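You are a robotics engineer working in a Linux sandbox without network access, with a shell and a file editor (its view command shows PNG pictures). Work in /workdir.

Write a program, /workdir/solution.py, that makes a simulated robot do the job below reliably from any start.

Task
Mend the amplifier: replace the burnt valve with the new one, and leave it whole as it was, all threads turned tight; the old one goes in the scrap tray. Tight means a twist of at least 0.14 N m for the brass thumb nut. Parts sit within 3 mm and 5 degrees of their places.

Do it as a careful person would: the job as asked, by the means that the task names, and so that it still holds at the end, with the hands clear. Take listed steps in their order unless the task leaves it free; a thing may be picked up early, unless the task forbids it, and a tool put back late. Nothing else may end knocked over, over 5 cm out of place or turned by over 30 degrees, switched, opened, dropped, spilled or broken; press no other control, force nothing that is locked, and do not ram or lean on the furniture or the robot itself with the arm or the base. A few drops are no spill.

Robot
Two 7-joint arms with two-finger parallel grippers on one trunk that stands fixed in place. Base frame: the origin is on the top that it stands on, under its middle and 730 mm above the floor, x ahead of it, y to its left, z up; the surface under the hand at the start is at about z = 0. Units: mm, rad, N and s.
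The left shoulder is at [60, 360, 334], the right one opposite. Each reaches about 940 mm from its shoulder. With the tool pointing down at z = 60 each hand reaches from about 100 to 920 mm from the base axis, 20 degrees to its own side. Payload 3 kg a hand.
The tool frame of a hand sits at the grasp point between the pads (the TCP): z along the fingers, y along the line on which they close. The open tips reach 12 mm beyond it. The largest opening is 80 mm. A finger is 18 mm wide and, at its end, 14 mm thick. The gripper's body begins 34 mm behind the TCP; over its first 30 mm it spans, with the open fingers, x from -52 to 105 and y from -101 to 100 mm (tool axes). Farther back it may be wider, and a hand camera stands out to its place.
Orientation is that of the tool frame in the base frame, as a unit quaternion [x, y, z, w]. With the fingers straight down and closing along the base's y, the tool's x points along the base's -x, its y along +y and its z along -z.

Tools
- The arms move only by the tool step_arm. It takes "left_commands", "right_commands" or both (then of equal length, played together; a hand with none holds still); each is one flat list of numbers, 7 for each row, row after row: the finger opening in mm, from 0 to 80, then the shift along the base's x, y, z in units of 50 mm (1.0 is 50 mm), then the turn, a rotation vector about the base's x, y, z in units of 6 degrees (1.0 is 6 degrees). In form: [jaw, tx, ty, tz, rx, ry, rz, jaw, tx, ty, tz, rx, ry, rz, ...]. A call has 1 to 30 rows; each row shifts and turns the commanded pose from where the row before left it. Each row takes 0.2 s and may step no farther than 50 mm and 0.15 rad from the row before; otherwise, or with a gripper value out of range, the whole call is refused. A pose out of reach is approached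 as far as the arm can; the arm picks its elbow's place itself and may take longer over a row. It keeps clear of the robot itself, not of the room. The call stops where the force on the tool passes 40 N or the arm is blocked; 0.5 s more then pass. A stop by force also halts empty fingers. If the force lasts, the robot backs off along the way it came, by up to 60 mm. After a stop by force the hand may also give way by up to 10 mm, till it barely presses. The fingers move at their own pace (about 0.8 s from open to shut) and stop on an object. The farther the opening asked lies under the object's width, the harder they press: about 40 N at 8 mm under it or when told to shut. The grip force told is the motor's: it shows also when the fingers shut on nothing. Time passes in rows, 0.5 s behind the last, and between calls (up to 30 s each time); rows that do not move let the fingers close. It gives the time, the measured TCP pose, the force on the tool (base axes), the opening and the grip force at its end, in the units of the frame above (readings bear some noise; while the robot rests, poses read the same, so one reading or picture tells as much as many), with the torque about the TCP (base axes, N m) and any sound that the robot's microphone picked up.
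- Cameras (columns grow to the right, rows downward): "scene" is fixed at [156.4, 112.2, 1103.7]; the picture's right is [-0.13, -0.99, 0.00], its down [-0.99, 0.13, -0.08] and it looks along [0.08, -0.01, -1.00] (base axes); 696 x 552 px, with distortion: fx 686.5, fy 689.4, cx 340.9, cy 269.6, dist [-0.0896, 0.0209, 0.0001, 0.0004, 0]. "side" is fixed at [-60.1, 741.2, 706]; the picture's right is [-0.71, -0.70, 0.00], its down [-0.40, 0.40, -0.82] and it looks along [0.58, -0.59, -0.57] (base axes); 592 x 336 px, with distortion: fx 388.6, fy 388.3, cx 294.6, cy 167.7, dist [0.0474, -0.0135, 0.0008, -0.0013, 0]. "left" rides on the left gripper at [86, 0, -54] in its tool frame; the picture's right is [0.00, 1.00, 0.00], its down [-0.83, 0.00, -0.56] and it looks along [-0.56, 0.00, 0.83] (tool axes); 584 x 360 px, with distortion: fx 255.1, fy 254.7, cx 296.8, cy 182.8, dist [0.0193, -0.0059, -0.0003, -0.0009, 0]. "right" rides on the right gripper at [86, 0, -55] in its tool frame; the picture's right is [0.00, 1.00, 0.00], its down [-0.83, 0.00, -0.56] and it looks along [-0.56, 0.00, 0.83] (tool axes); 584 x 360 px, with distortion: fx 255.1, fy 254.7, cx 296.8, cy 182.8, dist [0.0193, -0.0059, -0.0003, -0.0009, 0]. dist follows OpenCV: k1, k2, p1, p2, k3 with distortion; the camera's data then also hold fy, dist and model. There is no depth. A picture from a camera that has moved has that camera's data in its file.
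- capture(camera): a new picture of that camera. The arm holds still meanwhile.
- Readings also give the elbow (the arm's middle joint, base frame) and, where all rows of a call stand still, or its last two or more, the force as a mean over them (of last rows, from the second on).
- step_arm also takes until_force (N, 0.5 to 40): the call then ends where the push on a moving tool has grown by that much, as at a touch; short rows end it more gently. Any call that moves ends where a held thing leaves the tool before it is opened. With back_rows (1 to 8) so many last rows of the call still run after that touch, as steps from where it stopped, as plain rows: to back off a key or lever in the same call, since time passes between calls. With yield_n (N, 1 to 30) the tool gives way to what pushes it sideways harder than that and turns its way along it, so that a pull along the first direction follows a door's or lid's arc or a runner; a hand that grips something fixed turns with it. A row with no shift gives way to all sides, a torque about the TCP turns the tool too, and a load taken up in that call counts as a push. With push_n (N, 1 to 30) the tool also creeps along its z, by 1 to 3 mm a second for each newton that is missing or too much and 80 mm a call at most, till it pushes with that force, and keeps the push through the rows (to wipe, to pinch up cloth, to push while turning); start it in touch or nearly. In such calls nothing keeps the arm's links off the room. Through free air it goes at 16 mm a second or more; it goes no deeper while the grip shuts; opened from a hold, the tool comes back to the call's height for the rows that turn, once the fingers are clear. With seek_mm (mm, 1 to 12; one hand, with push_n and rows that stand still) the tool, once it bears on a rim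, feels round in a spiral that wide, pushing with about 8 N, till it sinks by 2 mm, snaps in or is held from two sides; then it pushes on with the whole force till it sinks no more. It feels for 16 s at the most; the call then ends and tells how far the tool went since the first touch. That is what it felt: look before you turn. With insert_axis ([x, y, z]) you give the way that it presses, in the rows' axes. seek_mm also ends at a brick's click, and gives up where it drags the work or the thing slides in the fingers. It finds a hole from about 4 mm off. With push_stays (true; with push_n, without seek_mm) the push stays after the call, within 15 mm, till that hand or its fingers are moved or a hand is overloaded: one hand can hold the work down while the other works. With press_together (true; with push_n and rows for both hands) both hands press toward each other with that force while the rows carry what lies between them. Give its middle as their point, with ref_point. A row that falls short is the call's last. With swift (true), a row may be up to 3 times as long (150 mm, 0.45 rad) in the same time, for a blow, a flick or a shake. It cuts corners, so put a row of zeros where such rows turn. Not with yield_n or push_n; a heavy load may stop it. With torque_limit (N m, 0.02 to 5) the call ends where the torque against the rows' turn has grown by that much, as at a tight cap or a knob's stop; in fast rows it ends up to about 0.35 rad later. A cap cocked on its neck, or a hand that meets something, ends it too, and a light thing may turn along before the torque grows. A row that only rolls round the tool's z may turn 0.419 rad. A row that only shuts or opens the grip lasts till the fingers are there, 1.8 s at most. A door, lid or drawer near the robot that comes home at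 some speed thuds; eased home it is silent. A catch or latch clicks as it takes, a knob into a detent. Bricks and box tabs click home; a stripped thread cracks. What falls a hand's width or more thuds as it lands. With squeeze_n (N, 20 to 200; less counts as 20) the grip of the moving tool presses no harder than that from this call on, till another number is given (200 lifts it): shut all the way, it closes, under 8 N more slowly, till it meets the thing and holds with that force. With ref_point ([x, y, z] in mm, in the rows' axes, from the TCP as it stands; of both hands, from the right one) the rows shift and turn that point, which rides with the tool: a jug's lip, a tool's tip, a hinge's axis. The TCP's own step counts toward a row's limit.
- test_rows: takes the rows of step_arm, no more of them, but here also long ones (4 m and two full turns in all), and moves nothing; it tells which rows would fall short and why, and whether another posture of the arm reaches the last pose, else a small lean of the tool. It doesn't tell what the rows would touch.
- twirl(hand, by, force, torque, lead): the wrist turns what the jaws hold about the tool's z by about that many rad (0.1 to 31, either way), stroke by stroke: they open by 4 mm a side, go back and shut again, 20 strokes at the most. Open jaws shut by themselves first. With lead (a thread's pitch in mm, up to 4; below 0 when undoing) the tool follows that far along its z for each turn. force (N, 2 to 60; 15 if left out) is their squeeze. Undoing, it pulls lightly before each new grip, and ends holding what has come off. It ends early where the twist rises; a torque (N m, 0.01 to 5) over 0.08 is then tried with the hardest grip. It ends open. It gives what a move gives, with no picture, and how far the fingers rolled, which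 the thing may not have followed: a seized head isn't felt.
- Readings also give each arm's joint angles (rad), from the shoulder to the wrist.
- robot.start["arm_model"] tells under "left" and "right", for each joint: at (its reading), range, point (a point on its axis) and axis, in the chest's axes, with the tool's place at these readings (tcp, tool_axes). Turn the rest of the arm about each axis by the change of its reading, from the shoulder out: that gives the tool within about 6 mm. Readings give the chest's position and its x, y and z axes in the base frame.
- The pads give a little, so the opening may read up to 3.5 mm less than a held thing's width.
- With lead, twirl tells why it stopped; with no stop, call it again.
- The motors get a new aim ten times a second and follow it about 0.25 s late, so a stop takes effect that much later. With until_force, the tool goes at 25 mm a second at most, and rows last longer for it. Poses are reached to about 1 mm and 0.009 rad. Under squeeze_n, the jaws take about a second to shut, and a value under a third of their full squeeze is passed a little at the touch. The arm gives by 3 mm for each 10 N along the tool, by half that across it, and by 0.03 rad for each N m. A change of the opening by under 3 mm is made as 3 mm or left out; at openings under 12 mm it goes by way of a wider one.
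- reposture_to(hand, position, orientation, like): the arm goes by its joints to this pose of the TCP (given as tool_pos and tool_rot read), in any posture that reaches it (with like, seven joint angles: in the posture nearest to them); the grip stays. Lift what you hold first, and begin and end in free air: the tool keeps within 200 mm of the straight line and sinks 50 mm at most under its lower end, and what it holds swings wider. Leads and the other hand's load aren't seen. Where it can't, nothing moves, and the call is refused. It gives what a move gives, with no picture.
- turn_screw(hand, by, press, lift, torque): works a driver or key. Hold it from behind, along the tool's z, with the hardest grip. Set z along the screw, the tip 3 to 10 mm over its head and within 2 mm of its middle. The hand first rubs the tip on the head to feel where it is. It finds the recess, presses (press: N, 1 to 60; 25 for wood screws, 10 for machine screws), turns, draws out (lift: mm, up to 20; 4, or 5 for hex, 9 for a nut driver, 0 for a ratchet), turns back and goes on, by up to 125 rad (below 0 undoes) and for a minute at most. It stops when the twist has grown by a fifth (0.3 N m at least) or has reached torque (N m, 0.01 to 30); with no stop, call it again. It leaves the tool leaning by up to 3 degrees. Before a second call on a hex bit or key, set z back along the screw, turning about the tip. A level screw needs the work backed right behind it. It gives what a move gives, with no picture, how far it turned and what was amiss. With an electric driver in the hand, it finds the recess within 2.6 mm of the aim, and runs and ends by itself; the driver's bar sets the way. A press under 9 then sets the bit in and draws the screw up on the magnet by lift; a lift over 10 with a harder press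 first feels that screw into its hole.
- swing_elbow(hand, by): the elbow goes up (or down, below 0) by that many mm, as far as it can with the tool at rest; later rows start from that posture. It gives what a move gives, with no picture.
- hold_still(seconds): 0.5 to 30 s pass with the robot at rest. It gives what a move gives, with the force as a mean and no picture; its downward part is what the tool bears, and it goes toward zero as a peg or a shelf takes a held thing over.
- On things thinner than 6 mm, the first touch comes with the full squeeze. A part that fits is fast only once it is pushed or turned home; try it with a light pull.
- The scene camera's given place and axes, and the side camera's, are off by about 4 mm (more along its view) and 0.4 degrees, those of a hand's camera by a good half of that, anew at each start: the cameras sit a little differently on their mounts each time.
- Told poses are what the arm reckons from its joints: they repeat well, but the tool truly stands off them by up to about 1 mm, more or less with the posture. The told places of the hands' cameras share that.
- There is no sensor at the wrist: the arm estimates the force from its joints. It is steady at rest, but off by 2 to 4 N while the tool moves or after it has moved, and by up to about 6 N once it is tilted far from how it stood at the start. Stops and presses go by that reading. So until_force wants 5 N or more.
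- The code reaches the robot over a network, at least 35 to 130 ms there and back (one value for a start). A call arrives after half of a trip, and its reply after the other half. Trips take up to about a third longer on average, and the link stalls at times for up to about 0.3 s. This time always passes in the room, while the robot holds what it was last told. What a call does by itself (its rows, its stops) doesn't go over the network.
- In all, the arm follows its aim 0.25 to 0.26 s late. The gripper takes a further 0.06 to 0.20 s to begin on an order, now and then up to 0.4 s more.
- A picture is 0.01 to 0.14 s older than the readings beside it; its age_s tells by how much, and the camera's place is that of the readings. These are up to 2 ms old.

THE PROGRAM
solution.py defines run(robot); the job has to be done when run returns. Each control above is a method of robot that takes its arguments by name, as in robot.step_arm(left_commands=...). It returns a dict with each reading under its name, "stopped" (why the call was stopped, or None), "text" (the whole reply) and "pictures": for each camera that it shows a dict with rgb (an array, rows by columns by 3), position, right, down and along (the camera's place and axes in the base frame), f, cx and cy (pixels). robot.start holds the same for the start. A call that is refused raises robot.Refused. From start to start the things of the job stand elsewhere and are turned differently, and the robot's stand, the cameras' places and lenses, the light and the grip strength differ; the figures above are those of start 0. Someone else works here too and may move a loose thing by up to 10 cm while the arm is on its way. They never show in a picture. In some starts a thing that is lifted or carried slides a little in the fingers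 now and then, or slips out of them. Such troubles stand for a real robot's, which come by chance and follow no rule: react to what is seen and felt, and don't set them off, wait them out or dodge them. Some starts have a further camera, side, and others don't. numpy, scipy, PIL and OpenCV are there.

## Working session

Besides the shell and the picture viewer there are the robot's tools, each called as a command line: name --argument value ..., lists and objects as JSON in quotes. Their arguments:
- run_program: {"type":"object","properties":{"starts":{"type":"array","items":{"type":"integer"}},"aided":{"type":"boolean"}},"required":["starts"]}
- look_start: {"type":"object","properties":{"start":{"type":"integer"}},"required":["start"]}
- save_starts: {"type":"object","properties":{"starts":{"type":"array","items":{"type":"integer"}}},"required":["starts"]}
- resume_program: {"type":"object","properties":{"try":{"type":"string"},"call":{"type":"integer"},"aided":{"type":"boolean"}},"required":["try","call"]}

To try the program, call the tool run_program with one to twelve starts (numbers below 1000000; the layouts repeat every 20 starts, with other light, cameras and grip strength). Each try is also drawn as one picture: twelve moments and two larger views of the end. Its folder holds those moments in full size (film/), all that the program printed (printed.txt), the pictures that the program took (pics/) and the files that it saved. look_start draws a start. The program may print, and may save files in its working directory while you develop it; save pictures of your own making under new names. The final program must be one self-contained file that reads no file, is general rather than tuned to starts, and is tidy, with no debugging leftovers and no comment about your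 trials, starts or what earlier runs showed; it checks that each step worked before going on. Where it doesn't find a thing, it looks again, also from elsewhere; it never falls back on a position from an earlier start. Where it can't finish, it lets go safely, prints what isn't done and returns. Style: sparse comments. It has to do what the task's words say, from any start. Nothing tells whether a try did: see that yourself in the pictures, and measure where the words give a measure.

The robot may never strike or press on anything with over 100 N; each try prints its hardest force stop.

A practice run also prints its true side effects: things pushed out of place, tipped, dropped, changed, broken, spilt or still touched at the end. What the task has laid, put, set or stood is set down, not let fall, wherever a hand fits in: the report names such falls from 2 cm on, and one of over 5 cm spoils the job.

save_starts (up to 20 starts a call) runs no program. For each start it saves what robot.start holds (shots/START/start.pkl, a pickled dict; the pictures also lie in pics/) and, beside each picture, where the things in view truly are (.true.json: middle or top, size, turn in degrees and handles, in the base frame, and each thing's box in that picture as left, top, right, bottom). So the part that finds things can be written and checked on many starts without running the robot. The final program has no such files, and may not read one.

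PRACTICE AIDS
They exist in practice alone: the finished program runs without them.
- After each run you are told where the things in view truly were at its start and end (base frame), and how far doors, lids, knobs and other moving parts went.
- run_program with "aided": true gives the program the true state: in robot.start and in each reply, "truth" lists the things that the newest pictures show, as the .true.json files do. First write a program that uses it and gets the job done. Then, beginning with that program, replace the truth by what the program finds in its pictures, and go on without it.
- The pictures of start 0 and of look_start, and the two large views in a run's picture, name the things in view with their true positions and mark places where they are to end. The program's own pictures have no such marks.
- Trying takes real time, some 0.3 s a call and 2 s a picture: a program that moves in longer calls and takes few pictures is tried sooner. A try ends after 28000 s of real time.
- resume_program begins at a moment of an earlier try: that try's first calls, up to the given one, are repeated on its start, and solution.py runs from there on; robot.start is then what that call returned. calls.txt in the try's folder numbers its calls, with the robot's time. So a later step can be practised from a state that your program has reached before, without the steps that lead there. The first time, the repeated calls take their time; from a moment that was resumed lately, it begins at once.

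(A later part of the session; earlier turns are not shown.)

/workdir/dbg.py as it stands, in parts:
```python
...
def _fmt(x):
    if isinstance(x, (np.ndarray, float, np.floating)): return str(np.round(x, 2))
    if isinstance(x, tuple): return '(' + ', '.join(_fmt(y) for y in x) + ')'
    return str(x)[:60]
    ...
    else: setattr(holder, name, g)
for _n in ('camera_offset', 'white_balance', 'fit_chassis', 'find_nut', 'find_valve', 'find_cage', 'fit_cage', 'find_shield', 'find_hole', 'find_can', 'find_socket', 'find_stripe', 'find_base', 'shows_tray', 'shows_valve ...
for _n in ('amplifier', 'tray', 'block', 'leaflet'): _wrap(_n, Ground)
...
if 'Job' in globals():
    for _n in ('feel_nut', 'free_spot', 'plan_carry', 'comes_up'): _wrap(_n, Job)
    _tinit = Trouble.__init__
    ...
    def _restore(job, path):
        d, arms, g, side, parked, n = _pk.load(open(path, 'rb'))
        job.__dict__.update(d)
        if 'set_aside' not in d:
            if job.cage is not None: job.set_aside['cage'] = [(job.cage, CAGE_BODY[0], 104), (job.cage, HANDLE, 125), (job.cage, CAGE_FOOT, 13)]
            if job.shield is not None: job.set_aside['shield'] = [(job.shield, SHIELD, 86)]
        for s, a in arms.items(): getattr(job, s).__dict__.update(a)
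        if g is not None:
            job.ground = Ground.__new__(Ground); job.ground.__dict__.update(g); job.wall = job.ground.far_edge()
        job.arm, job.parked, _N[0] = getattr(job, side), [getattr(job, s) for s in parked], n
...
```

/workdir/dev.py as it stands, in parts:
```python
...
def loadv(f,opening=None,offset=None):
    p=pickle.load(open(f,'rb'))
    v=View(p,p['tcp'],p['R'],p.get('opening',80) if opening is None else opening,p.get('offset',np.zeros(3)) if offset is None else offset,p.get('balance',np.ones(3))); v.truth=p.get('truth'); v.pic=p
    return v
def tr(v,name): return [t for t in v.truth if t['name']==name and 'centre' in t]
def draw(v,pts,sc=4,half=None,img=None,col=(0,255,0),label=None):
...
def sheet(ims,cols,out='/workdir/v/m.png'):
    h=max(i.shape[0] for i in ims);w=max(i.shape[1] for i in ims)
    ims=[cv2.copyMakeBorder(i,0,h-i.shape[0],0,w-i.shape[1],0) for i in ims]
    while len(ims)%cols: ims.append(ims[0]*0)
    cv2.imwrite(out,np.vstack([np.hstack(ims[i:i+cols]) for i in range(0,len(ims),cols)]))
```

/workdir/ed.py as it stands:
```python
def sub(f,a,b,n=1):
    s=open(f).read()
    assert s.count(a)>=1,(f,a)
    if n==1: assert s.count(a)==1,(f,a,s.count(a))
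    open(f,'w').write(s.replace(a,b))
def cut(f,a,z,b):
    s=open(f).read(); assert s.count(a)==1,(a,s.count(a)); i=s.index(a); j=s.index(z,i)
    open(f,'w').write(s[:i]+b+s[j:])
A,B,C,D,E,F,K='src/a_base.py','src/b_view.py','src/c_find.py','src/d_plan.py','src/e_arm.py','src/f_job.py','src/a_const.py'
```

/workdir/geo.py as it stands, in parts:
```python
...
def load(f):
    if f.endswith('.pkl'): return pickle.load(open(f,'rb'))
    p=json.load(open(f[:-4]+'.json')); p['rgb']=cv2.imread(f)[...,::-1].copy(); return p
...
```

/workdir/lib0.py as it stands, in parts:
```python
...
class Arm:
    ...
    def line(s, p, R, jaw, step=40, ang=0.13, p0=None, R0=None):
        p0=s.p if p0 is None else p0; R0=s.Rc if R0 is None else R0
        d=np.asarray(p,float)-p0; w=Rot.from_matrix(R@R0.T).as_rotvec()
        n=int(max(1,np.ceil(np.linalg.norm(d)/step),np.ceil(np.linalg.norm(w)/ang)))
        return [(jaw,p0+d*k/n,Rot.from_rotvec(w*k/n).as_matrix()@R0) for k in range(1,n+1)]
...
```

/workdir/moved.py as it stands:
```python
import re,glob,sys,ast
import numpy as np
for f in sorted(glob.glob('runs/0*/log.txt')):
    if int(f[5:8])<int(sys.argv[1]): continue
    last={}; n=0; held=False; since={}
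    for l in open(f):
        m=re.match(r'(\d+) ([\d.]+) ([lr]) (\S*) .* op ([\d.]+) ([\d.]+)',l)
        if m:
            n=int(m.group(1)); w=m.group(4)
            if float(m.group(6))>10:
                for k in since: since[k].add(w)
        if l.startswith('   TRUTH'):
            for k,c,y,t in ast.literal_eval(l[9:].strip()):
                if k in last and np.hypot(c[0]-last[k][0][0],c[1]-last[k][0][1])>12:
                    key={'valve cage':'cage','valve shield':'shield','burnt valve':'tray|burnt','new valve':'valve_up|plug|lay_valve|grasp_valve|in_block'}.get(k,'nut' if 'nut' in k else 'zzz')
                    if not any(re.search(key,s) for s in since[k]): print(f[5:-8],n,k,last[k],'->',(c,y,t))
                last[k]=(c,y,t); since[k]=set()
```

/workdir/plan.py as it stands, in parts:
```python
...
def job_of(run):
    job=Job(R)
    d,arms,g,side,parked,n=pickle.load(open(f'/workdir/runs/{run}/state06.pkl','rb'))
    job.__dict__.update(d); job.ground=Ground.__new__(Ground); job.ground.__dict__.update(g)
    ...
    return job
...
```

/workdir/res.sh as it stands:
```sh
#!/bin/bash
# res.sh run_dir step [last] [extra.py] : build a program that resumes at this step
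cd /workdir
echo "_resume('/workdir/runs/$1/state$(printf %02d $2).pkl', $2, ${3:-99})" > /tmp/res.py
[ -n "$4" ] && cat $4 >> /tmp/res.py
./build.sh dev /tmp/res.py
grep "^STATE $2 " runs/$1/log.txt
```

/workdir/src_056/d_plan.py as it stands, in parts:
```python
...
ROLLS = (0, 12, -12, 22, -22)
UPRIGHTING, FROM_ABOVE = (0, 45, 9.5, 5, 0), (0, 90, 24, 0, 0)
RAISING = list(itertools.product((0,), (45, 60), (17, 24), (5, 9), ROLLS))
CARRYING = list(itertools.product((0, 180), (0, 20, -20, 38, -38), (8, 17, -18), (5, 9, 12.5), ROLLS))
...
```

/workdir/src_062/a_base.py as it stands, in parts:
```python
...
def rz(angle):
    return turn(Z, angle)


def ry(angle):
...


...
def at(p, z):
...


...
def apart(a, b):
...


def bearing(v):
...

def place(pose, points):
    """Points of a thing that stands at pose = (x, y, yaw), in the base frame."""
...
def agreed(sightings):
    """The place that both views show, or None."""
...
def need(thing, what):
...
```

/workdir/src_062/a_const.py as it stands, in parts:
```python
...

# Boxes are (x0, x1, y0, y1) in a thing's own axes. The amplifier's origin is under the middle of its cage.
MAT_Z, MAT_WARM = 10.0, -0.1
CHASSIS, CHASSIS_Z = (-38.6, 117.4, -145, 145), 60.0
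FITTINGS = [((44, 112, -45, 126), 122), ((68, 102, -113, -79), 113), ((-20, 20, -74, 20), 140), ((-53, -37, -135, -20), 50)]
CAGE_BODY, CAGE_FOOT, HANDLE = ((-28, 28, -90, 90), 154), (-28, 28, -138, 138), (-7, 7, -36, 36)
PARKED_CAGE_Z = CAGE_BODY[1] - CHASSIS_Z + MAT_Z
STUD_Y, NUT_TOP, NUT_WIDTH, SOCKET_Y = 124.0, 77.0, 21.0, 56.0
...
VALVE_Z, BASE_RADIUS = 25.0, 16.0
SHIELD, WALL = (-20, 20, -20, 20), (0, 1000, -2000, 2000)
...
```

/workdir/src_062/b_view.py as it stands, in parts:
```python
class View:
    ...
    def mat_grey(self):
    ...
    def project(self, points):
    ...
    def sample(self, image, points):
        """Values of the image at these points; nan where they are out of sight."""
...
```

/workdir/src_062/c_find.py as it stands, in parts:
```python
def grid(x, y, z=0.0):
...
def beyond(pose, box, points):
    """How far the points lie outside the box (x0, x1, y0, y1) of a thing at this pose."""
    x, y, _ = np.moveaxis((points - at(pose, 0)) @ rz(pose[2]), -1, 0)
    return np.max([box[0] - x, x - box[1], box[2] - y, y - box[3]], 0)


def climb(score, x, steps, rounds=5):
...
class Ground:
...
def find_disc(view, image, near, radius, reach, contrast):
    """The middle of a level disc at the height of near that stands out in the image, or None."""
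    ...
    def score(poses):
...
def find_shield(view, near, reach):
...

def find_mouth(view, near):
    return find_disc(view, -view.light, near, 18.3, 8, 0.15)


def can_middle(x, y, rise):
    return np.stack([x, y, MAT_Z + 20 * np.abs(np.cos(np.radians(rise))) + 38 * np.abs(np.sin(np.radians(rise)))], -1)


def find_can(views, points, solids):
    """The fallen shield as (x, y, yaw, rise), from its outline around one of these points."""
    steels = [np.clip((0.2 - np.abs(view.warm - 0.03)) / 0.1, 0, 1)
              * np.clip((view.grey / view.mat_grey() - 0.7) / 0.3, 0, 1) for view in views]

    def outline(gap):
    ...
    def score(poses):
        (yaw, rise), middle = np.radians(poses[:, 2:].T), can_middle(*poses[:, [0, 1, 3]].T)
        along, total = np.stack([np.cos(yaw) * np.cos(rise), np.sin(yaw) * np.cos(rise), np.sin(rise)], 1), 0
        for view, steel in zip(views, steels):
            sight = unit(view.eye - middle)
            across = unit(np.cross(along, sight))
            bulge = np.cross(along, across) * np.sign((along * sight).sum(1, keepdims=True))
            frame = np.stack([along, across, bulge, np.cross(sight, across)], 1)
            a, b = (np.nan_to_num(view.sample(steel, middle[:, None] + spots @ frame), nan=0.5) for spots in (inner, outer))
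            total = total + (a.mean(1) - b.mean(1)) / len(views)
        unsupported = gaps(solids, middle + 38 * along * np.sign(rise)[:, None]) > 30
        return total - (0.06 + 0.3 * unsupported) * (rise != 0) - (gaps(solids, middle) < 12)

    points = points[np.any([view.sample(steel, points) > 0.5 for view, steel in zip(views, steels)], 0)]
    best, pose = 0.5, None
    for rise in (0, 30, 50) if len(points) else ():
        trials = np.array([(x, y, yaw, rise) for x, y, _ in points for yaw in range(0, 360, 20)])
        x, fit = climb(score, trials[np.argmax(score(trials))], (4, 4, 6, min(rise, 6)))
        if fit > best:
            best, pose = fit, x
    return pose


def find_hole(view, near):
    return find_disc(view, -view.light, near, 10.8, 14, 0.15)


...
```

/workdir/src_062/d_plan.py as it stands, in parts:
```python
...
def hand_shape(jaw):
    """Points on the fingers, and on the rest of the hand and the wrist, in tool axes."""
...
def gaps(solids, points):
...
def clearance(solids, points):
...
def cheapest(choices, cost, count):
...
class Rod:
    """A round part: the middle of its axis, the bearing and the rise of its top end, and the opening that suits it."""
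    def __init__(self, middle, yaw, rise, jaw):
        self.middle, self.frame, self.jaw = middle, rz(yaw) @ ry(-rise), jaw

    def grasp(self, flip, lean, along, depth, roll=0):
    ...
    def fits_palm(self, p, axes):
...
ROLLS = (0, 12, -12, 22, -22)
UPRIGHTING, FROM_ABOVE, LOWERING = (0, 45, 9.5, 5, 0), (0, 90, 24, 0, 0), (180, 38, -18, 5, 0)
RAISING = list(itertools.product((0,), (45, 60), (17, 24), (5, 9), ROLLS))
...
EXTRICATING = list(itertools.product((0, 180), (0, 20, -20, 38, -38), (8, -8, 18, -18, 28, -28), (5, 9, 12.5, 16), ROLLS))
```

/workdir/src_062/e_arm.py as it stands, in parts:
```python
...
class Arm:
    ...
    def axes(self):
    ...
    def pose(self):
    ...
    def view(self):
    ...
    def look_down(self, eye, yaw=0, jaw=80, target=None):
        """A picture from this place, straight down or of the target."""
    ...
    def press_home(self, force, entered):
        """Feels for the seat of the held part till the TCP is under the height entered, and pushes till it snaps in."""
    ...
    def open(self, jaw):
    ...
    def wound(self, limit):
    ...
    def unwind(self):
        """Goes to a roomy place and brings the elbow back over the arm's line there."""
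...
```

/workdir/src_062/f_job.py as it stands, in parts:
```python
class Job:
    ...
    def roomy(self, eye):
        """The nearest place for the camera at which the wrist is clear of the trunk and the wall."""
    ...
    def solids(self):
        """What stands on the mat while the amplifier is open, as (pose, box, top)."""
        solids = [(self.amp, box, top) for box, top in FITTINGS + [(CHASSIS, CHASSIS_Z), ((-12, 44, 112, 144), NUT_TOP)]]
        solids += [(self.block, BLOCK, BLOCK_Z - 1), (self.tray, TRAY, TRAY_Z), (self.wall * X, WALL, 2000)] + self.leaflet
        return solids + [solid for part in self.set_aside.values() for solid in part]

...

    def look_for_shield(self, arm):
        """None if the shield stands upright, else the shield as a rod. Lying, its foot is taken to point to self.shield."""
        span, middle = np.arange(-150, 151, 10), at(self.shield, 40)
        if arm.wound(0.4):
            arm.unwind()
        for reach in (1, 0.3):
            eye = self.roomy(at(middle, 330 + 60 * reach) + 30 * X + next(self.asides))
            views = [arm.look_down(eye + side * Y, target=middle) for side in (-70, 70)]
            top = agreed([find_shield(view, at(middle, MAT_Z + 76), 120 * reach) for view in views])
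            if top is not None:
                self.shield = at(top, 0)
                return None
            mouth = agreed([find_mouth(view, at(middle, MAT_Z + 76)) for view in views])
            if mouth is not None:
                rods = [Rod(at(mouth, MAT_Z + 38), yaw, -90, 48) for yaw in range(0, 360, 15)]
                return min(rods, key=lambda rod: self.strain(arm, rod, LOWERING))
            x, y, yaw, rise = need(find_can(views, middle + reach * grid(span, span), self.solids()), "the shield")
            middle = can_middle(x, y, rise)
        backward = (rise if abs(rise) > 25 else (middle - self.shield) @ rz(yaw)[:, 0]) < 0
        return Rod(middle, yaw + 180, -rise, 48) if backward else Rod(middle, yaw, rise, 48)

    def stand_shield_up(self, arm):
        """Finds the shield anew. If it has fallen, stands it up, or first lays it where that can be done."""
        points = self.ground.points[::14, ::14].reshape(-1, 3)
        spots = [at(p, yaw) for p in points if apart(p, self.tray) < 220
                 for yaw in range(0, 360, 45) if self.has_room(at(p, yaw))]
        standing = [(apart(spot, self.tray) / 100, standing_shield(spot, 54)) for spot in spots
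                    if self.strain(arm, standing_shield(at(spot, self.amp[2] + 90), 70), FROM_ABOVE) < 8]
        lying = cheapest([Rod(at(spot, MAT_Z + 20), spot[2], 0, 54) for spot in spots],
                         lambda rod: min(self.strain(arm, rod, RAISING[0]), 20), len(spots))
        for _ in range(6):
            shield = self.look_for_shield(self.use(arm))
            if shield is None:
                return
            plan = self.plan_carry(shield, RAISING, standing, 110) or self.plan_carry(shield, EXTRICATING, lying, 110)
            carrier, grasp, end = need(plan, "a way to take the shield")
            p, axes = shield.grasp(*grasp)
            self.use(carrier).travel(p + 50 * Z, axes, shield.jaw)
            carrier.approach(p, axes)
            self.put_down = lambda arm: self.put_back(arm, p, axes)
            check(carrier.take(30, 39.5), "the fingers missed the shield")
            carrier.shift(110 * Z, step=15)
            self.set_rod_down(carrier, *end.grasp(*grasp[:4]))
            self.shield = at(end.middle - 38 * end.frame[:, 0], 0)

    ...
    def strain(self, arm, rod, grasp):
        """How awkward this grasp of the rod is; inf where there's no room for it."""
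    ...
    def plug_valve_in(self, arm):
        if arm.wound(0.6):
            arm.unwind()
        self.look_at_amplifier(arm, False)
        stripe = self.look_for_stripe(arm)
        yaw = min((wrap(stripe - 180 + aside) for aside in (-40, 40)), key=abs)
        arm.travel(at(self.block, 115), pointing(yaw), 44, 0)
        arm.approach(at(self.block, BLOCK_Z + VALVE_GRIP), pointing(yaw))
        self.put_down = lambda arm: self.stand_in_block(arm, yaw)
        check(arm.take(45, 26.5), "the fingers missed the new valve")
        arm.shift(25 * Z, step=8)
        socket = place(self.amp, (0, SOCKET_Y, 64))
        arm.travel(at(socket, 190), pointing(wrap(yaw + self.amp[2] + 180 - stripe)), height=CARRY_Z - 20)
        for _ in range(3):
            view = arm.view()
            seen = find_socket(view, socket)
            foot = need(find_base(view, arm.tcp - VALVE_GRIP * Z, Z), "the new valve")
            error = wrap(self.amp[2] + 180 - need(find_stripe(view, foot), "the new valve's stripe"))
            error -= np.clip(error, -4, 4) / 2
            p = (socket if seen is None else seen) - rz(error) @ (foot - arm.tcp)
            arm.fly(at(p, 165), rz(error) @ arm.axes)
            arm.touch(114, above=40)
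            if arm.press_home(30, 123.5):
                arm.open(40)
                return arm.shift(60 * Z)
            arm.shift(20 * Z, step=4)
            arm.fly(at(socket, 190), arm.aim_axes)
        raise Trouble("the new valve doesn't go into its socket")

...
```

```bash
cd /workdir; grep -E " = (find|fit)|PIC" runs/064_start1000/log.txt | cut -c1-110 | head -40; grep -c . runs/064_start1000/log.txt; grep -m1 TRUTH runs/064_start1000/log.txt | cut -c1-900; cat > t.py <<'E'
from dev import *
fs=sorted(glob.glob('runs/064_start1000/p*.pkl'))
v=loadv(fs[0]); print(fs[0], [(t['name'],t.get('centre'),t.get('size'),t.get('yaw'),t.get('tilt')) for t in v.truth if 'centre' in t])
amp=np.array([352.4,125,0])
# rectified top view at z=80 / 122 with grid
ims=[]
for z in (80,122):
    P=place(amp,grid(np.arange(-50,130,.4),np.arange(-160,160,.4),z))
    uv=v.project(P).astype(np.float32)
    im=cv2.remap(np.clip(v.rgb[...,::-1],0,255).astype(np.uint8),uv[...,0],uv[...,1],cv2.INTER_CUBIC)
    for x in range(-40,130,20): cv2.line(im,(0,int((x+50)/.4)),(8,int((x+50)/.4)),(0,255,0)); cv2.putText(im,str(x),(9,int((x+50)/.4)+4),0,.35,(0,255,255))
    for y in range(-140,160,20): cv2.line(im,(int((y+160)/.4),0),(int((y+160)/.4),8),(0,255,0)); cv2.putText(im,str(y),(int((y+160)/.4)-10,20),0,.35,(0,255,255))
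    ims.append(im)
sheet(ims,1)
E
python t.py
```

```text
285 PIC p0285_r_look_down
   = fit_chassis [352.49 124.54  -0.3 ] <- ['[351.68 124.61   0.03]']
288 PIC p0288_r_take_shield
   = find_shield None <- ['[400. -60.  86.]']
295 PIC p0295_r_look_down
297 PIC p0297_r_look_down
   = find_shield [375.73  16.19  86.  ] <- ['[400. -60.  86.]']
   = find_shield [369.57  26.27  86.  ] <- ['[400. -60.  86.]']
   = find_can None <- []
301 PIC p0301_r_look_down
303 PIC p0303_r_look_down
   = find_shield [375.89  15.73  86.  ] <- ['[400. -60.  86.]']
   = find_shield [369.86  26.43  86.  ] <- ['[400. -60.  86.]']
   = find_can None <- []
307 PIC p0307_r_look_down
309 PIC p0309_r_look_down
   = find_shield [359.8   48.21  86.  ] <- ['[400. -60.  86.]']
   = find_shield [ 468.23 -181.83   86.  ] <- ['[400. -60.  86.]']
   = find_can [514.25 -62.5  127.5   64.25] <- []
312 PIC p0312_r_look_down
315 PIC p0315_r_look_down
   = find_shield [547.84 -30.48  86.  ] <- ['[514.25 -62.5   86.  ]']
   = find_shield [547.95 -30.59  86.  ] <- ['[514.25 -62.5   86.  ]']
317 PIC p0317_r_look_down
   = fit_chassis [352.05 124.81  -0.28] <- ['[352.49 124.54  -0.3 ]']
321 PIC p0321_r_look_down
323 PIC p0323_r_look_down
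   = find_shield [547.98 -30.9   86.  ] <- ['[547.84 -30.48  86.  ]']
   = find_shield [548.08 -30.71  86.  ] <- ['[547.84 -30.48  86.  ]']
325 PIC p0325_r_look_down
   = fit_chassis [352.47 124.43  -0.28] <- ['[352.05 124.81  -0.28]']
330 PIC p0330_r_look_down
332 PIC p0332_r_look_down
   = find_shield [548.19 -30.8   86.  ] <- ['[547.98 -30.9   86.  ]']
   = find_shield [548.06 -30.45  86.  ] <- ['[547.98 -30.9   86.  ]']
334 PIC p0334_r_look_down
   = fit_chassis [352.51 124.52  -0.29] <- ['[352.47 124.43  -0.28]']
338 PIC p0338_r_look_down
340 PIC p0340_r_look_down
   = find_shield [548.07 -30.41  86.  ] <- ['[548.19 -30.8   86.  ]']
112
   TRUTH [('valve cage', [243.0, -140.0, 67.0], -90.0, 0), ('new valve', [354.0, 180.0, 88.0], -89.0, 2), ('output valve', [352.0, 125.0, 93.0], -90.0, 0), ('rectifier valve', [352.0, 69.0, 90.0], -90.0, 0), ('valve shield', [393.0, 52.0, 80.0], -21.0, 90), ('brass thumb nutL', [382.0, 258.0, 67.0], -19.0, 0), ('brass thumb nutR', [381.0, -4.0, 67.0], -89.0, 0), ('burnt valve', [435.0, -170.0, 28.0], -152.0, 93), ('amplifier chassis', [385.0, 125.0, 66.0], -90.0, 0), ('leaflet', [604.0, 125.0, 143.0], -90.0, 0), ('blue job board', [440.0, 125.0, 13.0], -90.0, 0), ('scrap tray', [440.0, -165.0, 24.0], -90.0, 0)]
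runs/064_start1000/p0285_r_look_down.pkl [('valve cage', [243.0, -140.0, 67.0], [275.0, 56.0, 114.0], -90.0, 0), ('new valve', [354.0, 180.0, 88.0], [30.0, 30.0, 82.0], -89.0, 2), ('output valve', [352.0, 125.0, 93.0], [35.0, 35.0, 94.0], -90.0, 0), ('rectifier valve', [352.0, 69.0, 90.0], [30.0, 30.0, 88.0], -90.0, 0), ('valve shield', [393.0, 52.0, 80.0], [40.0, 40.0, 76.0], -21.0, 90), ('brass thumb nut', [382.0, 258.0, 67.0], [21.0, 21.0, 14.0], -19.0, 0), ('brass thumb nut', [381.0, -4.0, 67.0], [21.0, 21.0, 14.0], -89.0, 0), ('burnt valve', [435.0, -170.0, 28.0], [30.0, 30.0, 82.0], -152.0, 93), ('amplifier chassis', [385.0, 125.0, 66.0], [290.0, 170.0, 112.0], -90.0, 0), ('leaflet', [604.0, 125.0, 143.0], [420.0, 193.0, 265.0], -90.0, 0), ('blue job board', [440.0, 125.0, 13.0], [840.0, 525.0, 25.0], -90.0, 0), ('scrap tray', [440.0, -165.0, 24.0], [130.0, 100.0, 28.0], -90.0, 0)]
```

View /workdir/v/m.png

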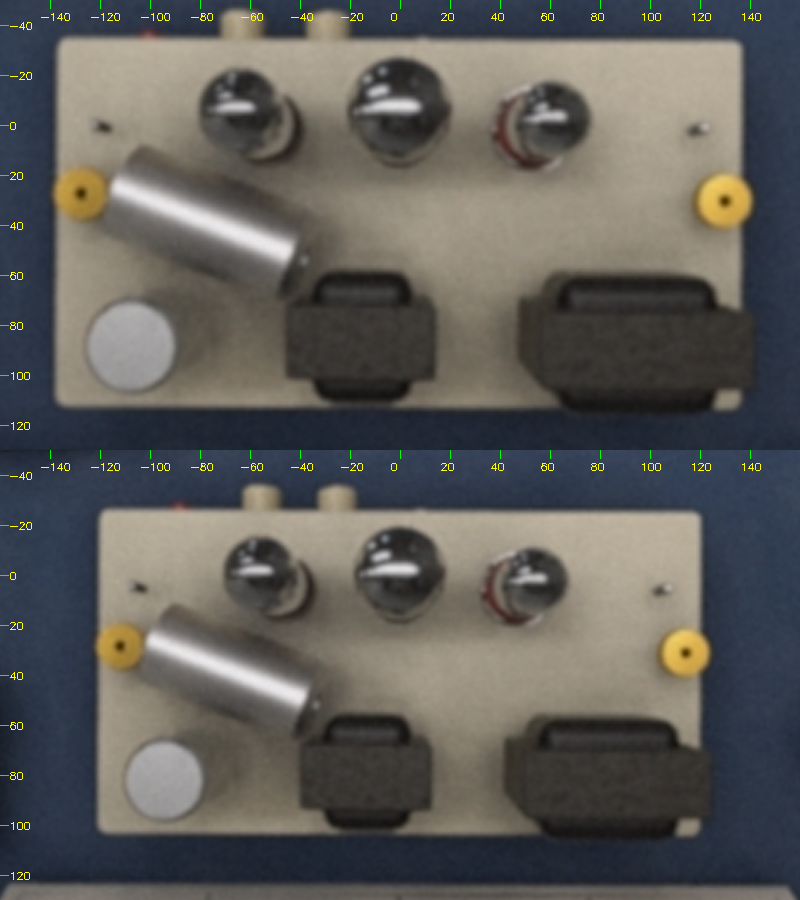

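```bash
cd /workdir; cat > t.py <<'E'
from dev import *
ch=[];st=[]
for d in sorted(glob.glob('runs/05[478]_*')+glob.glob('runs/06[134]_*')):
    for f in sorted(glob.glob(d+'/p*r_look_down.pkl')):
        p=pickle.load(open(f,'rb'))
        w=p.get('where',[])
        if 'put_on_shield' not in w: continue
        v=loadv(f)
        o=tr(v,'output valve')
        if 'look_at_amplifier' in w and o:
            amp=at(o[0]['centre'],0)
            P=place(amp,grid(np.arange(-30,110,3),np.arange(-140,-70,3),60))
            c=np.nanpercentile(v.sample(v.warm,P),[35,50,75]); ch.append(c)
        s=tr(v,'valve shield')
        if s and s[0]['tilt']==90 and 'look_for_shield' in w:
            s=s[0]; P=place(at(s['centre'],s['yaw']+90),grid(np.arange(-28,28,3),np.arange(-15,16,2),s['centre'][2]+8))
            st.append(np.nanpercentile(v.sample(v.warm,P),[10,50,90])); print(f[5:22],st[-1],ch[-1]) if len(st)%4==1 else 0
ch=np.array(ch); print(len(ch),ch.min(0),ch.mean(0),ch.max(0))
E
python t.py
```

```text
054_start141/p030 [-0.2   0.01  0.07] [0.08 0.08 0.09]
054_start141/p031 [-0.2   0.01  0.08] [0.08 0.08 0.09]
054_start141/p033 [-0.2   0.01  0.07] [0.08 0.08 0.09]
054_start141/p035 [-0.2   0.01  0.06] [0.08 0.08 0.09]
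054_start141/p036 [-0.19  0.01  0.07] [0.08 0.08 0.09]
054_start141/p038 [-0.2   0.01  0.07] [0.08 0.08 0.09]
054_start141/p039 [-0.2   0.01  0.06] [0.08 0.08 0.09]
058_start172/p028 [0.01 0.02 0.07] [0.08 0.08 0.08]
058_start172/p031 [0.01 0.02 0.05] [0.08 0.08 0.08]
064_start1000/p02 [0.01 0.03 0.05] [0.06 0.08 0.08]
064_start1000/p03 [0.01 0.03 0.05] [0.06 0.08 0.08]
064_start1000/p03 [0.01 0.02 0.05] [0.06 0.08 0.08]
064_start1000/p03 [0.01 0.02 0.04] [0.06 0.08 0.08]
57 [0.01 0.02 0.05] [0.07 0.08 0.08] [0.08 0.09 0.09]
```

```bash
cd /workdir; cat > t.py <<'E'
from ed import *
sub(C,'''def can_middle(x, y, rise):
    return np.stack([x, y, MAT_Z + 20 * np.abs(np.cos(np.radians(rise))) + 38 * np.abs(np.sin(np.radians(rise)))], -1)


def find_can(views, points, solids):
    """The fallen shield as (x, y, yaw, rise), from its outline around one of these points."""
    steels = [np.clip((0.2 - np.abs(view.warm - 0.03)) / 0.1, 0, 1)
              * np.clip((view.grey / view.mat_grey() - 0.7) / 0.3, 0, 1) for view in views]
''','''def can_middle(x, y, rise, floor):
    return np.stack([x, y, floor + 20 * np.abs(np.cos(np.radians(rise))) + 38 * np.abs(np.sin(np.radians(rise)))], -1)


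def steel_against(view, floor):
    """1 where the picture shows bare steel, 0 where it shows the mat or the chassis, whichever is the floor."""
    half_width, fade = (0.2, 0.1) if floor == MAT_Z else (0.06, 0.025)
    grey = np.clip((half_width - np.abs(view.warm - 0.015)) / fade, 0, 1)
    return grey * np.clip((view.grey / view.mat_grey() - 0.7) / 0.3, 0, 1)


def find_can(views, points, solids, floor):
    """The fallen shield as (x, y, yaw, rise), from its outline around one of these points."""
    steels = [steel_against(view, floor) for view in views]
''')
sub(C,"can_middle(*poses[:, [0, 1, 3]].T)","can_middle(*poses[:, [0, 1, 3]].T, floor)")
E
python t.py; cat > t.py <<'E'
from dev import *
fs=sorted(glob.glob('runs/064_start1000/p*look_down.pkl'))
ims=[]
for f in fs[1:7]:
    v=loadv(f)
    ims.append(draw(v,[[393,52,80]],sc=2,half=(100,70),img=255*steel_against(v,CHASSIS_Z)))
sheet(ims,3)
E
python t.py
```

```text
(no output)
```

View /workdir/v/m.png

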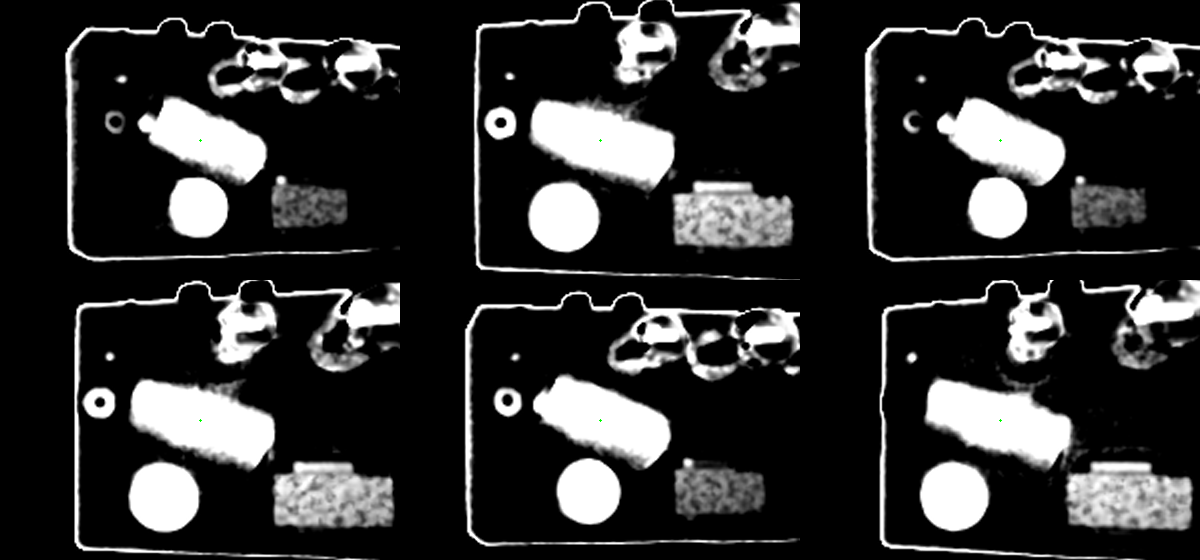

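```bash
cd /workdir; cat > t.py <<'E'
from ed import *
sub(C,'''    half_width, fade = (0.2, 0.1) if floor == MAT_Z else (0.06, 0.025)
    grey = np.clip((half_width - np.abs(view.warm - 0.015)) / fade, 0, 1)
    return grey * np.clip((view.grey / view.mat_grey() - 0.7) / 0.3, 0, 1)


def find_can(views, points, solids, floor):
    """The fallen shield as (x, y, yaw, rise), from its outline around one of these points."""
    steels = [steel_against(view, floor) for view in views]
''','''    warmth, half_width, fade = (0.03, 0.2, 0.1) if floor == MAT_Z else (0.015, 0.06, 0.025)
    grey = np.clip((half_width - np.abs(view.warm - warmth)) / fade, 0, 1)
    return grey * np.clip((view.grey / view.mat_grey() - 0.7) / 0.3, 0, 1)


def fit_can(views, points, solids, floor):
    """Fits the outline of the shield, fallen on this floor, around these points. Returns (fit, middle, yaw, rise) for each lie."""
    steels = [steel_against(view, floor) for view in views]
''')
cut(C,'''    points = points[np.any([view.sample(steel, points) > 0.5''','''def find_hole''','''    points = points[np.any([view.sample(steel, points) > 0.5 for view, steel in zip(views, steels)], 0)]
    fits = []
    for rise in (0, 30, 50) if len(points) else ():
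        trials = np.array([(x, y, yaw, rise) for x, y, _ in points for yaw in range(0, 360, 20)])
        (x, y, yaw, rise), fit = climb(score, trials[np.argmax(score(trials))], (4, 4, 6, min(rise, 6)))
        fits.append((fit, can_middle(x, y, rise, floor), yaw, rise))
    return fits


''')
sub(C,'''    """Fits the outline of the shield, fallen on this floor, around these points. Returns (fit, middle, yaw, rise) for each lie."""''','''    """The best fits of the outline of the shield, fallen on this floor, as (fit, middle, yaw, rise)."""''')
cut(F,'''    def look_for_shield(self, arm):''','''    def stand_shield_up''','''    def floor_under(self, points):
        return np.where(beyond(self.amp, CHASSIS, points) < 0, CHASSIS_Z, MAT_Z)

    def shield_on_end(self, views, near, reach):
        """The shield as a rod if it stands on either end, turned the way that suits the hand; or None."""
        for floor, rise in ((MAT_Z, 90), (CHASSIS_Z, 90), (MAT_Z, -90)):
            finder = find_shield if rise > 0 else find_mouth
            top = agreed([finder(view, at(near, floor + 76), reach) for view in views])
            if top is not None and self.floor_under(top) == floor and clearance(self.solids(), at(top, floor + 20)) > 12:
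                rods = [Rod(top - 38 * Z, yaw, rise, 48) for yaw in range(0, 360, 15)]
                return min(rods, key=lambda rod: self.strain(self.right, rod, SLANTED[rise]))
        return None

    def fallen_shield(self, views, near, reach):
        """The lying shield as a rod. Its foot is taken to point to self.shield, where it last stood."""
        span = np.linspace(-reach, reach, 31)
        points = at(near, 30) + grid(span, span)
        fits = [fit for floor in (MAT_Z, CHASSIS_Z)
                for fit in fit_can(views, points[self.floor_under(points) == floor] + floor * Z, self.solids(), floor)]
        _, middle, yaw, rise = need(max((fit for fit in fits if fit[0] > 0.5), key=lambda fit: fit[0], default=None), "the shield")
        backward = (rise if abs(rise) > 25 else (middle - self.shield) @ rz(yaw)[:, 0]) < 0
        return Rod(middle, yaw + 180, -rise, 48) if backward else Rod(middle, yaw, rise, 48)

    def look_for_shield(self, arm):
        middle = at(self.shield, 40)
        if arm.wound(0.4):
            arm.unwind()
        for reach, height in ((150, 390), (45, 350)):
            eye = self.roomy(at(middle, height) + 30 * X + next(self.asides))
            views = [arm.look_down(eye + side * Y, target=middle) for side in (-70, 70)]
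            shield = self.shield_on_end(views, middle, 0.8 * reach) or self.fallen_shield(views, middle, reach)
            middle = shield.middle
            if shield.stands:
                break
        return shield

''')
sub(F,'''            if shield is None:
                return
            plan''','''            if shield.stands and self.floor_under(shield.middle) == MAT_Z:
                self.shield = at(shield.middle, 0)
                return
            plan''')
sub(D,'''        self.middle, self.frame, self.jaw = middle, rz(yaw) @ ry(-rise), jaw
''','''        self.middle, self.frame, self.jaw, self.stands = middle, rz(yaw) @ ry(-rise), jaw, rise == 90
''')
sub(D,'''UPRIGHTING, FROM_ABOVE, LOWERING = (0, 45, 9.5, 5, 0), (0, 90, 24, 0, 0), (180, 38, -18, 5, 0)''','''UPRIGHTING, FROM_ABOVE = (0, 45, 9.5, 5, 0), (0, 90, 24, 0, 0)
SLANTED = {90: (0, 60, 24, 5, 0), -90: (180, 38, -18, 5, 0)}''')
sub(C,'''def find_mouth(view, near):
    return find_disc(view, -view.light, near, 18.3, 8, 0.15)''','''def find_mouth(view, near, reach):
    return find_disc(view, -view.light, near, 18.3, reach, 0.15)''')
sub(K,'''FITTINGS = [((44, 112, -45, 126), 122), ((68, 102, -113, -79), 113), ((-20, 20, -74, 20), 140), ((-53, -37, -135, -20), 50)]''',
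'''FITTINGS = [((54, 112, -45, 126), 122), ((67, 102, -107, -87), 113), ((75, 95, -114, -80), 113),
            ((-18, 18, -72, 20), 140), ((-53, -37, -135, -20), 50)]
PARKED_NUTS = [((-5, 44, 118, 144), 79), ((-5, 44, -144, -118), 79)]''')
sub(F,'''FITTINGS + [(CHASSIS, CHASSIS_Z), ((-12, 44, 112, 144), NUT_TOP)]]''','''FITTINGS + PARKED_NUTS + [(CHASSIS, CHASSIS_Z)]]''')
sub(F,'set_aside','placed',0)
sub(F,'''            if arm.press_home(30, 123.5):
''','''            if arm.press_home(30, 123.5):
                self.placed["valve"] = [(at(socket, 0), SHIELD, 130)]
''')
sub('dbg.py',"        if 'set_aside' not in d:\n","        if 'set_aside' in d: job.placed = d['set_aside']\n        elif 'placed' not in d:\n")
sub('dbg.py',"job.set_aside[","job.placed[",0)
sub('dbg.py',"'find_can', ","")
sub('dbg.py',"('feel_nut', 'free_spot',","('shield_on_end', 'fallen_shield', 'feel_nut', 'free_spot',")
sub('dbg.py',"    if isinstance(x, tuple): return","    if isinstance(x, Rod): return 'Rod%s%s' % (np.round(x.middle, 1), np.round(x.frame[:, 0], 2))\n    if isinstance(x, Arm): return x.side\n    if isinstance(x, tuple): return")
E
python t.py; cat plan.py; cat t_pl.py | head -50
```

```text
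from dev import *
import time,collections
class R:
    start=pickle.load(open('/workdir/shots/0/start.pkl','rb'))
def job_of(run):
    job=Job(R)
    d,arms,g,side,parked,n=pickle.load(open(f'/workdir/runs/{run}/state06.pkl','rb'))
    job.__dict__.update(d); job.ground=Ground.__new__(Ground); job.ground.__dict__.update(g)
    job.set_aside={'cage':[(job.cage, CAGE_BODY[0], 104), (job.cage, HANDLE, 125), (job.cage, CAGE_FOOT, 13)],'shield':[(job.shield, SHIELD, 86)]}
    job.wall=job.ground.far_edge(); job.leaflet=job.ground.leaflet(job.amp)
    return job
if __name__=='__main__':
  for run in ('037_start6','037_start1','037_start18'):
    job=job_of(run); t=time.time(); sp=job.good_spots(); print(run,len(sp),time.time()-t)
    for yaw in (0,-30,30,-60): print(yaw,[(int(s[0]),int(s[1]-job.amp[1])) for s in sp if s[2]==yaw])
from plan import *
for run in ('044_start25','044_start100','044_start103'):
    self=job_of(run); self.set_aside.pop('shield'); arm=self.right; t=time.time()
    points = self.ground.points[::14, ::14].reshape(-1, 3)
    spots = [at(p, yaw) for p in points if apart(p, self.tray) < 220 for yaw in range(0, 360, 45) if self.has_room(at(p, yaw))]
    standing = [(apart(spot, self.tray) / 100, Rod(at(spot, MAT_Z + 38), spot[2], 90, 54)) for spot in spots
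                    if self.strain(arm, Rod(at(spot, MAT_Z + 38), self.amp[2] + 90, 90, 70), (0, 90, 24, 0)) < 8]
    lying = cheapest([Rod(at(spot, MAT_Z + 20), spot[2], 0, 54) for spot in spots], lambda rod: self.strain(arm, rod, RAISING[0]), 60)
    print(run,len(spots),len(standing),len(lying),time.time()-t)
    print(sorted({(int(r.middle[0]),int(r.middle[1]-self.amp[1])) for _,r in standing}))
    print([(round(c,1),int(r.middle[0]),int(r.middle[1]-self.amp[1]),round(bearing(r.frame[:,0]))) for c,r in lying[:30]])
    print([(round(c,1),int(e[1].middle[0]),int(e[1].middle[1]-self.amp[1]),round(bearing(e[1].frame[:,1])-90)) for c,e in cheapest(standing,lambda e:e[0]+self.strain(arm,e[1],RAISING[0])/2,10)])
```

```bash
cd /workdir; sed -i 's/job.set_aside=/job.placed=/' plan.py; sed -i 's/set_aside/placed/g' mc.py moved.py t_pl.py; cat > t.py <<'E'
from plan import *
for run,st in (('064_start1000','063_start1000'),('058_start172',)*2,('059_start172','058_start172'),('054_start141',)*2,('054_start148',)*2,('057_start164',)*2,('061_start204',)*2):
    job=job_of(st); job.placed.pop('shield')
    fs=[f for f in sorted(glob.glob(f'runs/{run}/p*look_down.pkl')) if 'look_for_shield' in pickle.load(open(f,'rb'))['where']]
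    seen=None
    for a,b in list(zip(fs[::2],fs[1::2]))[:8]:
        views=[loadv(a),loadv(b)]; t=tr(views[1],'valve shield') or tr(views[0],'valve shield')
        if not t or t[0]['centre']==seen and run!='064_start1000': continue
        t=t[0]; seen=t['centre']; t0=time.time()
        near=at(job.shield,40) if apart(job.shield,seen)<120 and t['tilt']<170 else at(seen,40)+[2,1,0]
        try: r=job.shield_on_end(views,near,120) or job.fallen_shield(views,near,150)
        except Trouble as e: print(run,a[-22:-17],'none'); continue
        print(run,a[-22:-17],t['centre'],t['yaw'],t['tilt'],'->',r.middle,round(bearing(r.frame[:,0])),r.frame[2,0].round(2),'%.1fs'%(time.time()-t0))
        if run=='064_start1000' and a==fs[0]:
            for rod in (r,Rod(r.middle,bearing(r.frame[:,0])+180,0,48)):
              for nm,G in (('RAISING',RAISING),('EXTR',EXTRICATING)):
                print('   ',nm,[(round(c,1),a.side,g) for c,(a,g) in cheapest(list(itertools.product((job.left,job.right),G)),lambda w:job.strain(w[0],rod,w[1]),3)])
E
python t.py
```

```text
064_start1000 /p029 [393.0, 52.0, 80.0] -21.0 90 -> [391.75  50.    80.  ] 72 0.0 2.9s
    RAISING []
    EXTR [(np.float64(21.6), 'right', (0, -38, -28, 16, -22)), (np.float64(21.8), 'left', (180, 38, -28, 16, -22)), (np.float64(22.2), 'left', (0, -38, -28, 16, -22))]
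    RAISING []
    EXTR [(np.float64(21.6), 'right', (180, -38, 28, 16, 22)), (np.float64(21.8), 'left', (0, 38, 28, 16, 22)), (np.float64(22.2), 'left', (180, -38, 28, 16, 22))]
064_start1000 /p030 [393.0, 52.0, 80.0] -21.0 90 -> [391.5  50.   80. ] 71 0.0 1.8s
064_start1000 /p030 [393.0, 52.0, 80.0] -21.0 90 -> [391.5   51.25  80.  ] 64 0.0 1.8s
064_start1000 /p031 [393.0, 52.0, 80.0] -21.0 90 -> [389.    52.75  80.  ] 70 0.0 1.7s
064_start1000 /p032 [393.0, 52.0, 80.0] -21.0 90 -> [389.75  52.75  80.  ] 68 0.0 1.6s
064_start1000 /p033 [393.0, 52.0, 80.0] -21.0 90 -> [390.5  53.   80. ] 67 0.0 1.7s
064_start1000 /p033 [393.0, 52.0, 80.0] -21.0 90 -> [390.5  52.5  80. ] 66 0.0 1.7s
064_start1000 /p034 [393.0, 52.0, 80.0] -21.0 90 -> [391.25  52.    80.  ] 62 0.0 1.7s
058_start172 /p028 [397.0, -113.0, 30.0] -92.0 90 -> [ 394. -112.   30.] 178 0.0 2.0s
058_start172 /p031 [575.0, -259.0, 30.0] 0.0 90 -> [ 574.5  -259.25   30.  ] -90 0.0 1.7s
058_start172 /p034 none
059_start172 /p028 [397.0, -113.0, 30.0] -92.0 90 -> [ 394.5 -111.5   30. ] 178 0.0 1.8s
059_start172 /p032 [575.0, -260.0, 30.0] -1.0 90 -> [ 574.25 -261.5    30.  ] -90 0.0 1.7s
059_start172 /p034 none
059_start172 /p036 [574.0, -265.0, 30.0] 0.0 90 -> [ 574.5  -263.75   30.  ] -89 0.0 2.0s
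059_start172 /p039 [581.0, -265.0, 30.0] -180.0 90 -> [ 580.75 -265.75   30.  ] -89 0.0 1.9s
054_start141 /p030 [465.0, -108.0, 30.0] -34.0 90 -> [ 463.5 -108.    30. ] -32 0.0 2.1s
054_start148 /p030 [323.0, -165.0, 48.0] -91.0 0 -> [ 323.26 -165.75   48.  ] 150 1.0 0.5s
057_start164 /p031 [387.0, -112.0, 48.0] -89.0 0 -> [ 385.84 -112.95   48.  ] 90 1.0 0.5s
061_start204 /p031 [412.0, -110.0, 48.0] -90.0 0 -> [ 410.14 -111.3    48.  ] 60 1.0 0.8s
```

```bash
cd /workdir; cat > t.py <<'E'
from plan import *
job=job_of('063_start1000'); job.placed.pop('shield'); S=job.solids(); print(job.amp)
for r in (Rod(np.array([391.75,50,80]),72,0,48),Rod(np.array([393,52,80.]),69,0,48),Rod(np.array([390.5,53,80.]),67,0,48)):
  for g in [(180,38,-28,5,0),(180,38,-28,9,0),(180,38,-28,12.5,0),(180,38,-28,9,12),(180,38,-28,9,-12),(180,20,-28,12.5,0),(180,50,-28,9,0)]:
    p,ax=r.grasp(*g); f,b=(p+q@ax.T for q in hand_shape(48))
    out=[(k,round(gaps([s],f).min(),1),round(gaps([s],b).min(),1)) for k,s in enumerate(S)]
    print(g,[(k,float(a),float(b)) for k,a,b in out if min(a,b)<4],r.fits_palm(p,ax),[round(float(job.strain(a,r,g)),1) for a in (job.left,job.right)])
  print()
E
python t.py
```

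```text
[352.24 124.63  -0.26]
(180, 38, -28, 5, 0) [(1, -4.0, 12.5)] True [inf, inf]
(180, 38, -28, 9, 0) [(1, -2.8, 15.7)] True [inf, inf]
(180, 38, -28, 12.5, 0) [(1, -0.8, 18.4)] True [inf, inf]
(180, 38, -28, 9, 12) [(1, -2.9, 10.9), (2, 3.4, 8.2)] True [inf, inf]
(180, 38, -28, 9, -12) [(1, -1.8, 18.0)] True [inf, inf]
(180, 20, -28, 12.5, 0) [(1, -2.2, 13.4), (2, 3.4, 13.4), (3, 9.6, 0.7)] True [inf, inf]
(180, 50, -28, 9, 0) [(1, -2.0, 19.2)] True [inf, inf]

(180, 38, -28, 5, 0) [(1, -3.8, 12.5), (3, 2.5, 5.3)] True [inf, inf]
(180, 38, -28, 9, 0) [(1, -2.9, 15.5)] True [inf, inf]
(180, 38, -28, 12.5, 0) [(1, -1.3, 17.5)] True [inf, inf]
(180, 38, -28, 9, 12) [(1, -2.7, 10.0)] True [inf, inf]
(180, 38, -28, 9, -12) [(1, -1.5, 18.0)] True [inf, inf]
(180, 20, -28, 12.5, 0) [(1, -2.6, 13.4), (3, 5.4, -3.7)] True [inf, inf]
(180, 50, -28, 9, 0) [(1, -2.5, 18.9)] True [inf, inf]

(180, 38, -28, 5, 0) [(1, -0.2, 12.5), (3, 0.1, 5.5), (6, 2.1, 12.0)] True [inf, inf]
(180, 38, -28, 9, 0) [(1, 0.7, 15.7), (3, 2.3, 7.4), (6, 2.6, 15.2)] True [17.2, inf]
(180, 38, -28, 12.5, 0) [(1, 1.6, 17.1)] True [18.8, inf]
(180, 38, -28, 9, 12) [(1, 0.9, 11.2), (3, 2.9, 6.1), (6, 0.8, 10.4)] True [18.4, inf]
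(180, 38, -28, 9, -12) [(1, 2.1, 18.0), (3, 2.4, 7.2)] True [14.6, inf]
(180, 20, -28, 12.5, 0) [(1, 1.0, 13.4), (3, 2.9, -5.4), (6, 3.5, 33.8)] True [inf, inf]
(180, 50, -28, 9, 0) [(1, 1.1, 18.3), (3, 3.1, 14.6), (6, 1.0, 4.1)] True [17.0, inf]
```

```bash
cd /workdir; cp t.py t_g.py; cat > t.py <<'E'
from ed import *
sub(C,'''    """How far the points lie outside the box (x0, x1, y0, y1) of a thing at this pose."""
    x, y, _ = np.moveaxis((points - at(pose, 0)) @ rz(pose[2]), -1, 0)
''','''    """How far the points lie outside this box of a thing at this pose."""
    x, y, _ = np.moveaxis((points - at(pose, 0)) @ rz(pose[2]), -1, 0)
    if len(box) == 3:
        return np.hypot(x - box[0], y - box[1]) - box[2]
''')
cut(K,'FITTINGS =','CAGE_BODY,','''FITTINGS = [((54, 112, -45, 126), 122), ((84.5, -97, 17.5), 113), ((0, -56, 16), 134), ((0, 0, 18), 140),
            ((-53, -37, -135, -20), 50)]
STUDS_AND_NUTS = [(box, 76) for end in (1, -1) for box in ((0, 124 * end, 6), (30, 131 * end, 14))]
''')
sub(K,"# Boxes are (x0, x1, y0, y1) in a thing's own axes. The amplifier's origin is under the middle of its cage.",
"# Boxes are (x0, x1, y0, y1) or, if round, (x, y, radius) in a thing's own axes.\n# The amplifier's origin is under the middle of its cage.")
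sub(F,'PARKED_NUTS','STUDS_AND_NUTS')
sub(F,'[(at(socket, 0), SHIELD, 130)]','[(at(socket, 0), (0, 0, BASE_RADIUS), 130)]')
sub(C,'''def find_mouth(view, near, reach):
    return find_disc(view, -view.light, near, 18.3, reach, 0.15)''','''def find_mouth(view, near):
    return find_disc(view, -view.light, near, 18.3, 8, 0.15)''')
sub(F,'''            finder = find_shield if rise > 0 else find_mouth
            top = agreed([finder(view, at(near, floor + 76), reach) for view in views])
''','''            top = at(near, floor + 76)
            top = agreed([find_shield(view, top, reach) if rise > 0 else find_mouth(view, top) for view in views])
''')
E
python t.py; python t_g.py; ./res.sh 063_start1000 7 8
```

```text
[352.24 124.63  -0.26]
(180, 38, -28, 5, 0) [(1, -3.1, 12.5)] True [inf, inf]
(180, 38, -28, 9, 0) [(1, -1.5, 15.7)] True [inf, inf]
(180, 38, -28, 12.5, 0) [(1, 0.0, 18.4)] True [23.3, inf]
(180, 38, -28, 9, 12) [(1, -1.4, 9.4)] True [inf, inf]
(180, 38, -28, 9, -12) [(1, -0.4, 19.8)] True [inf, inf]
(180, 20, -28, 12.5, 0) [(1, -1.1, 13.4), (2, 9.8, 3.7)] True [inf, inf]
(180, 50, -28, 9, 0) [(1, -0.9, 19.2)] True [inf, inf]

(180, 38, -28, 5, 0) [(1, -3.1, 12.5), (2, 2.5, 11.9)] True [inf, inf]
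(180, 38, -28, 9, 0) [(1, -1.4, 15.7)] True [inf, inf]
(180, 38, -28, 12.5, 0) [(1, 0.2, 18.4)] True [22.9, inf]
(180, 38, -28, 9, 12) [(1, -1.3, 9.4)] True [inf, inf]
(180, 38, -28, 9, -12) [(1, -0.3, 19.8)] True [inf, inf]
(180, 20, -28, 12.5, 0) [(1, -0.9, 13.4), (2, 5.5, 0.6)] True [inf, inf]
(180, 50, -28, 9, 0) [(1, -0.8, 19.2)] True [inf, inf]

(180, 38, -28, 5, 0) [(1, 0.3, 12.5), (2, 0.3, 10.2)] True [16.9, inf]
(180, 38, -28, 9, 0) [(1, 1.9, 15.7), (2, 2.7, 12.7)] True [13.6, inf]
(180, 38, -28, 12.5, 0) [(1, 3.5, 18.4)] True [13.1, inf]
(180, 38, -28, 9, 12) [(1, 2.1, 9.4), (2, 3.1, 12.8)] True [14.7, inf]
(180, 38, -28, 9, -12) [(1, 3.0, 21.2), (2, 2.8, 12.6)] True [12.6, inf]
(180, 20, -28, 12.5, 0) [(1, 2.4, 13.4), (2, 3.4, 0.6)] True [20.6, inf]
(180, 50, -28, 9, 0) [(1, 2.5, 19.2), (2, 3.6, 23.8)] True [12.5, inf]

1642 solution.py
STATE 7 call 278
```

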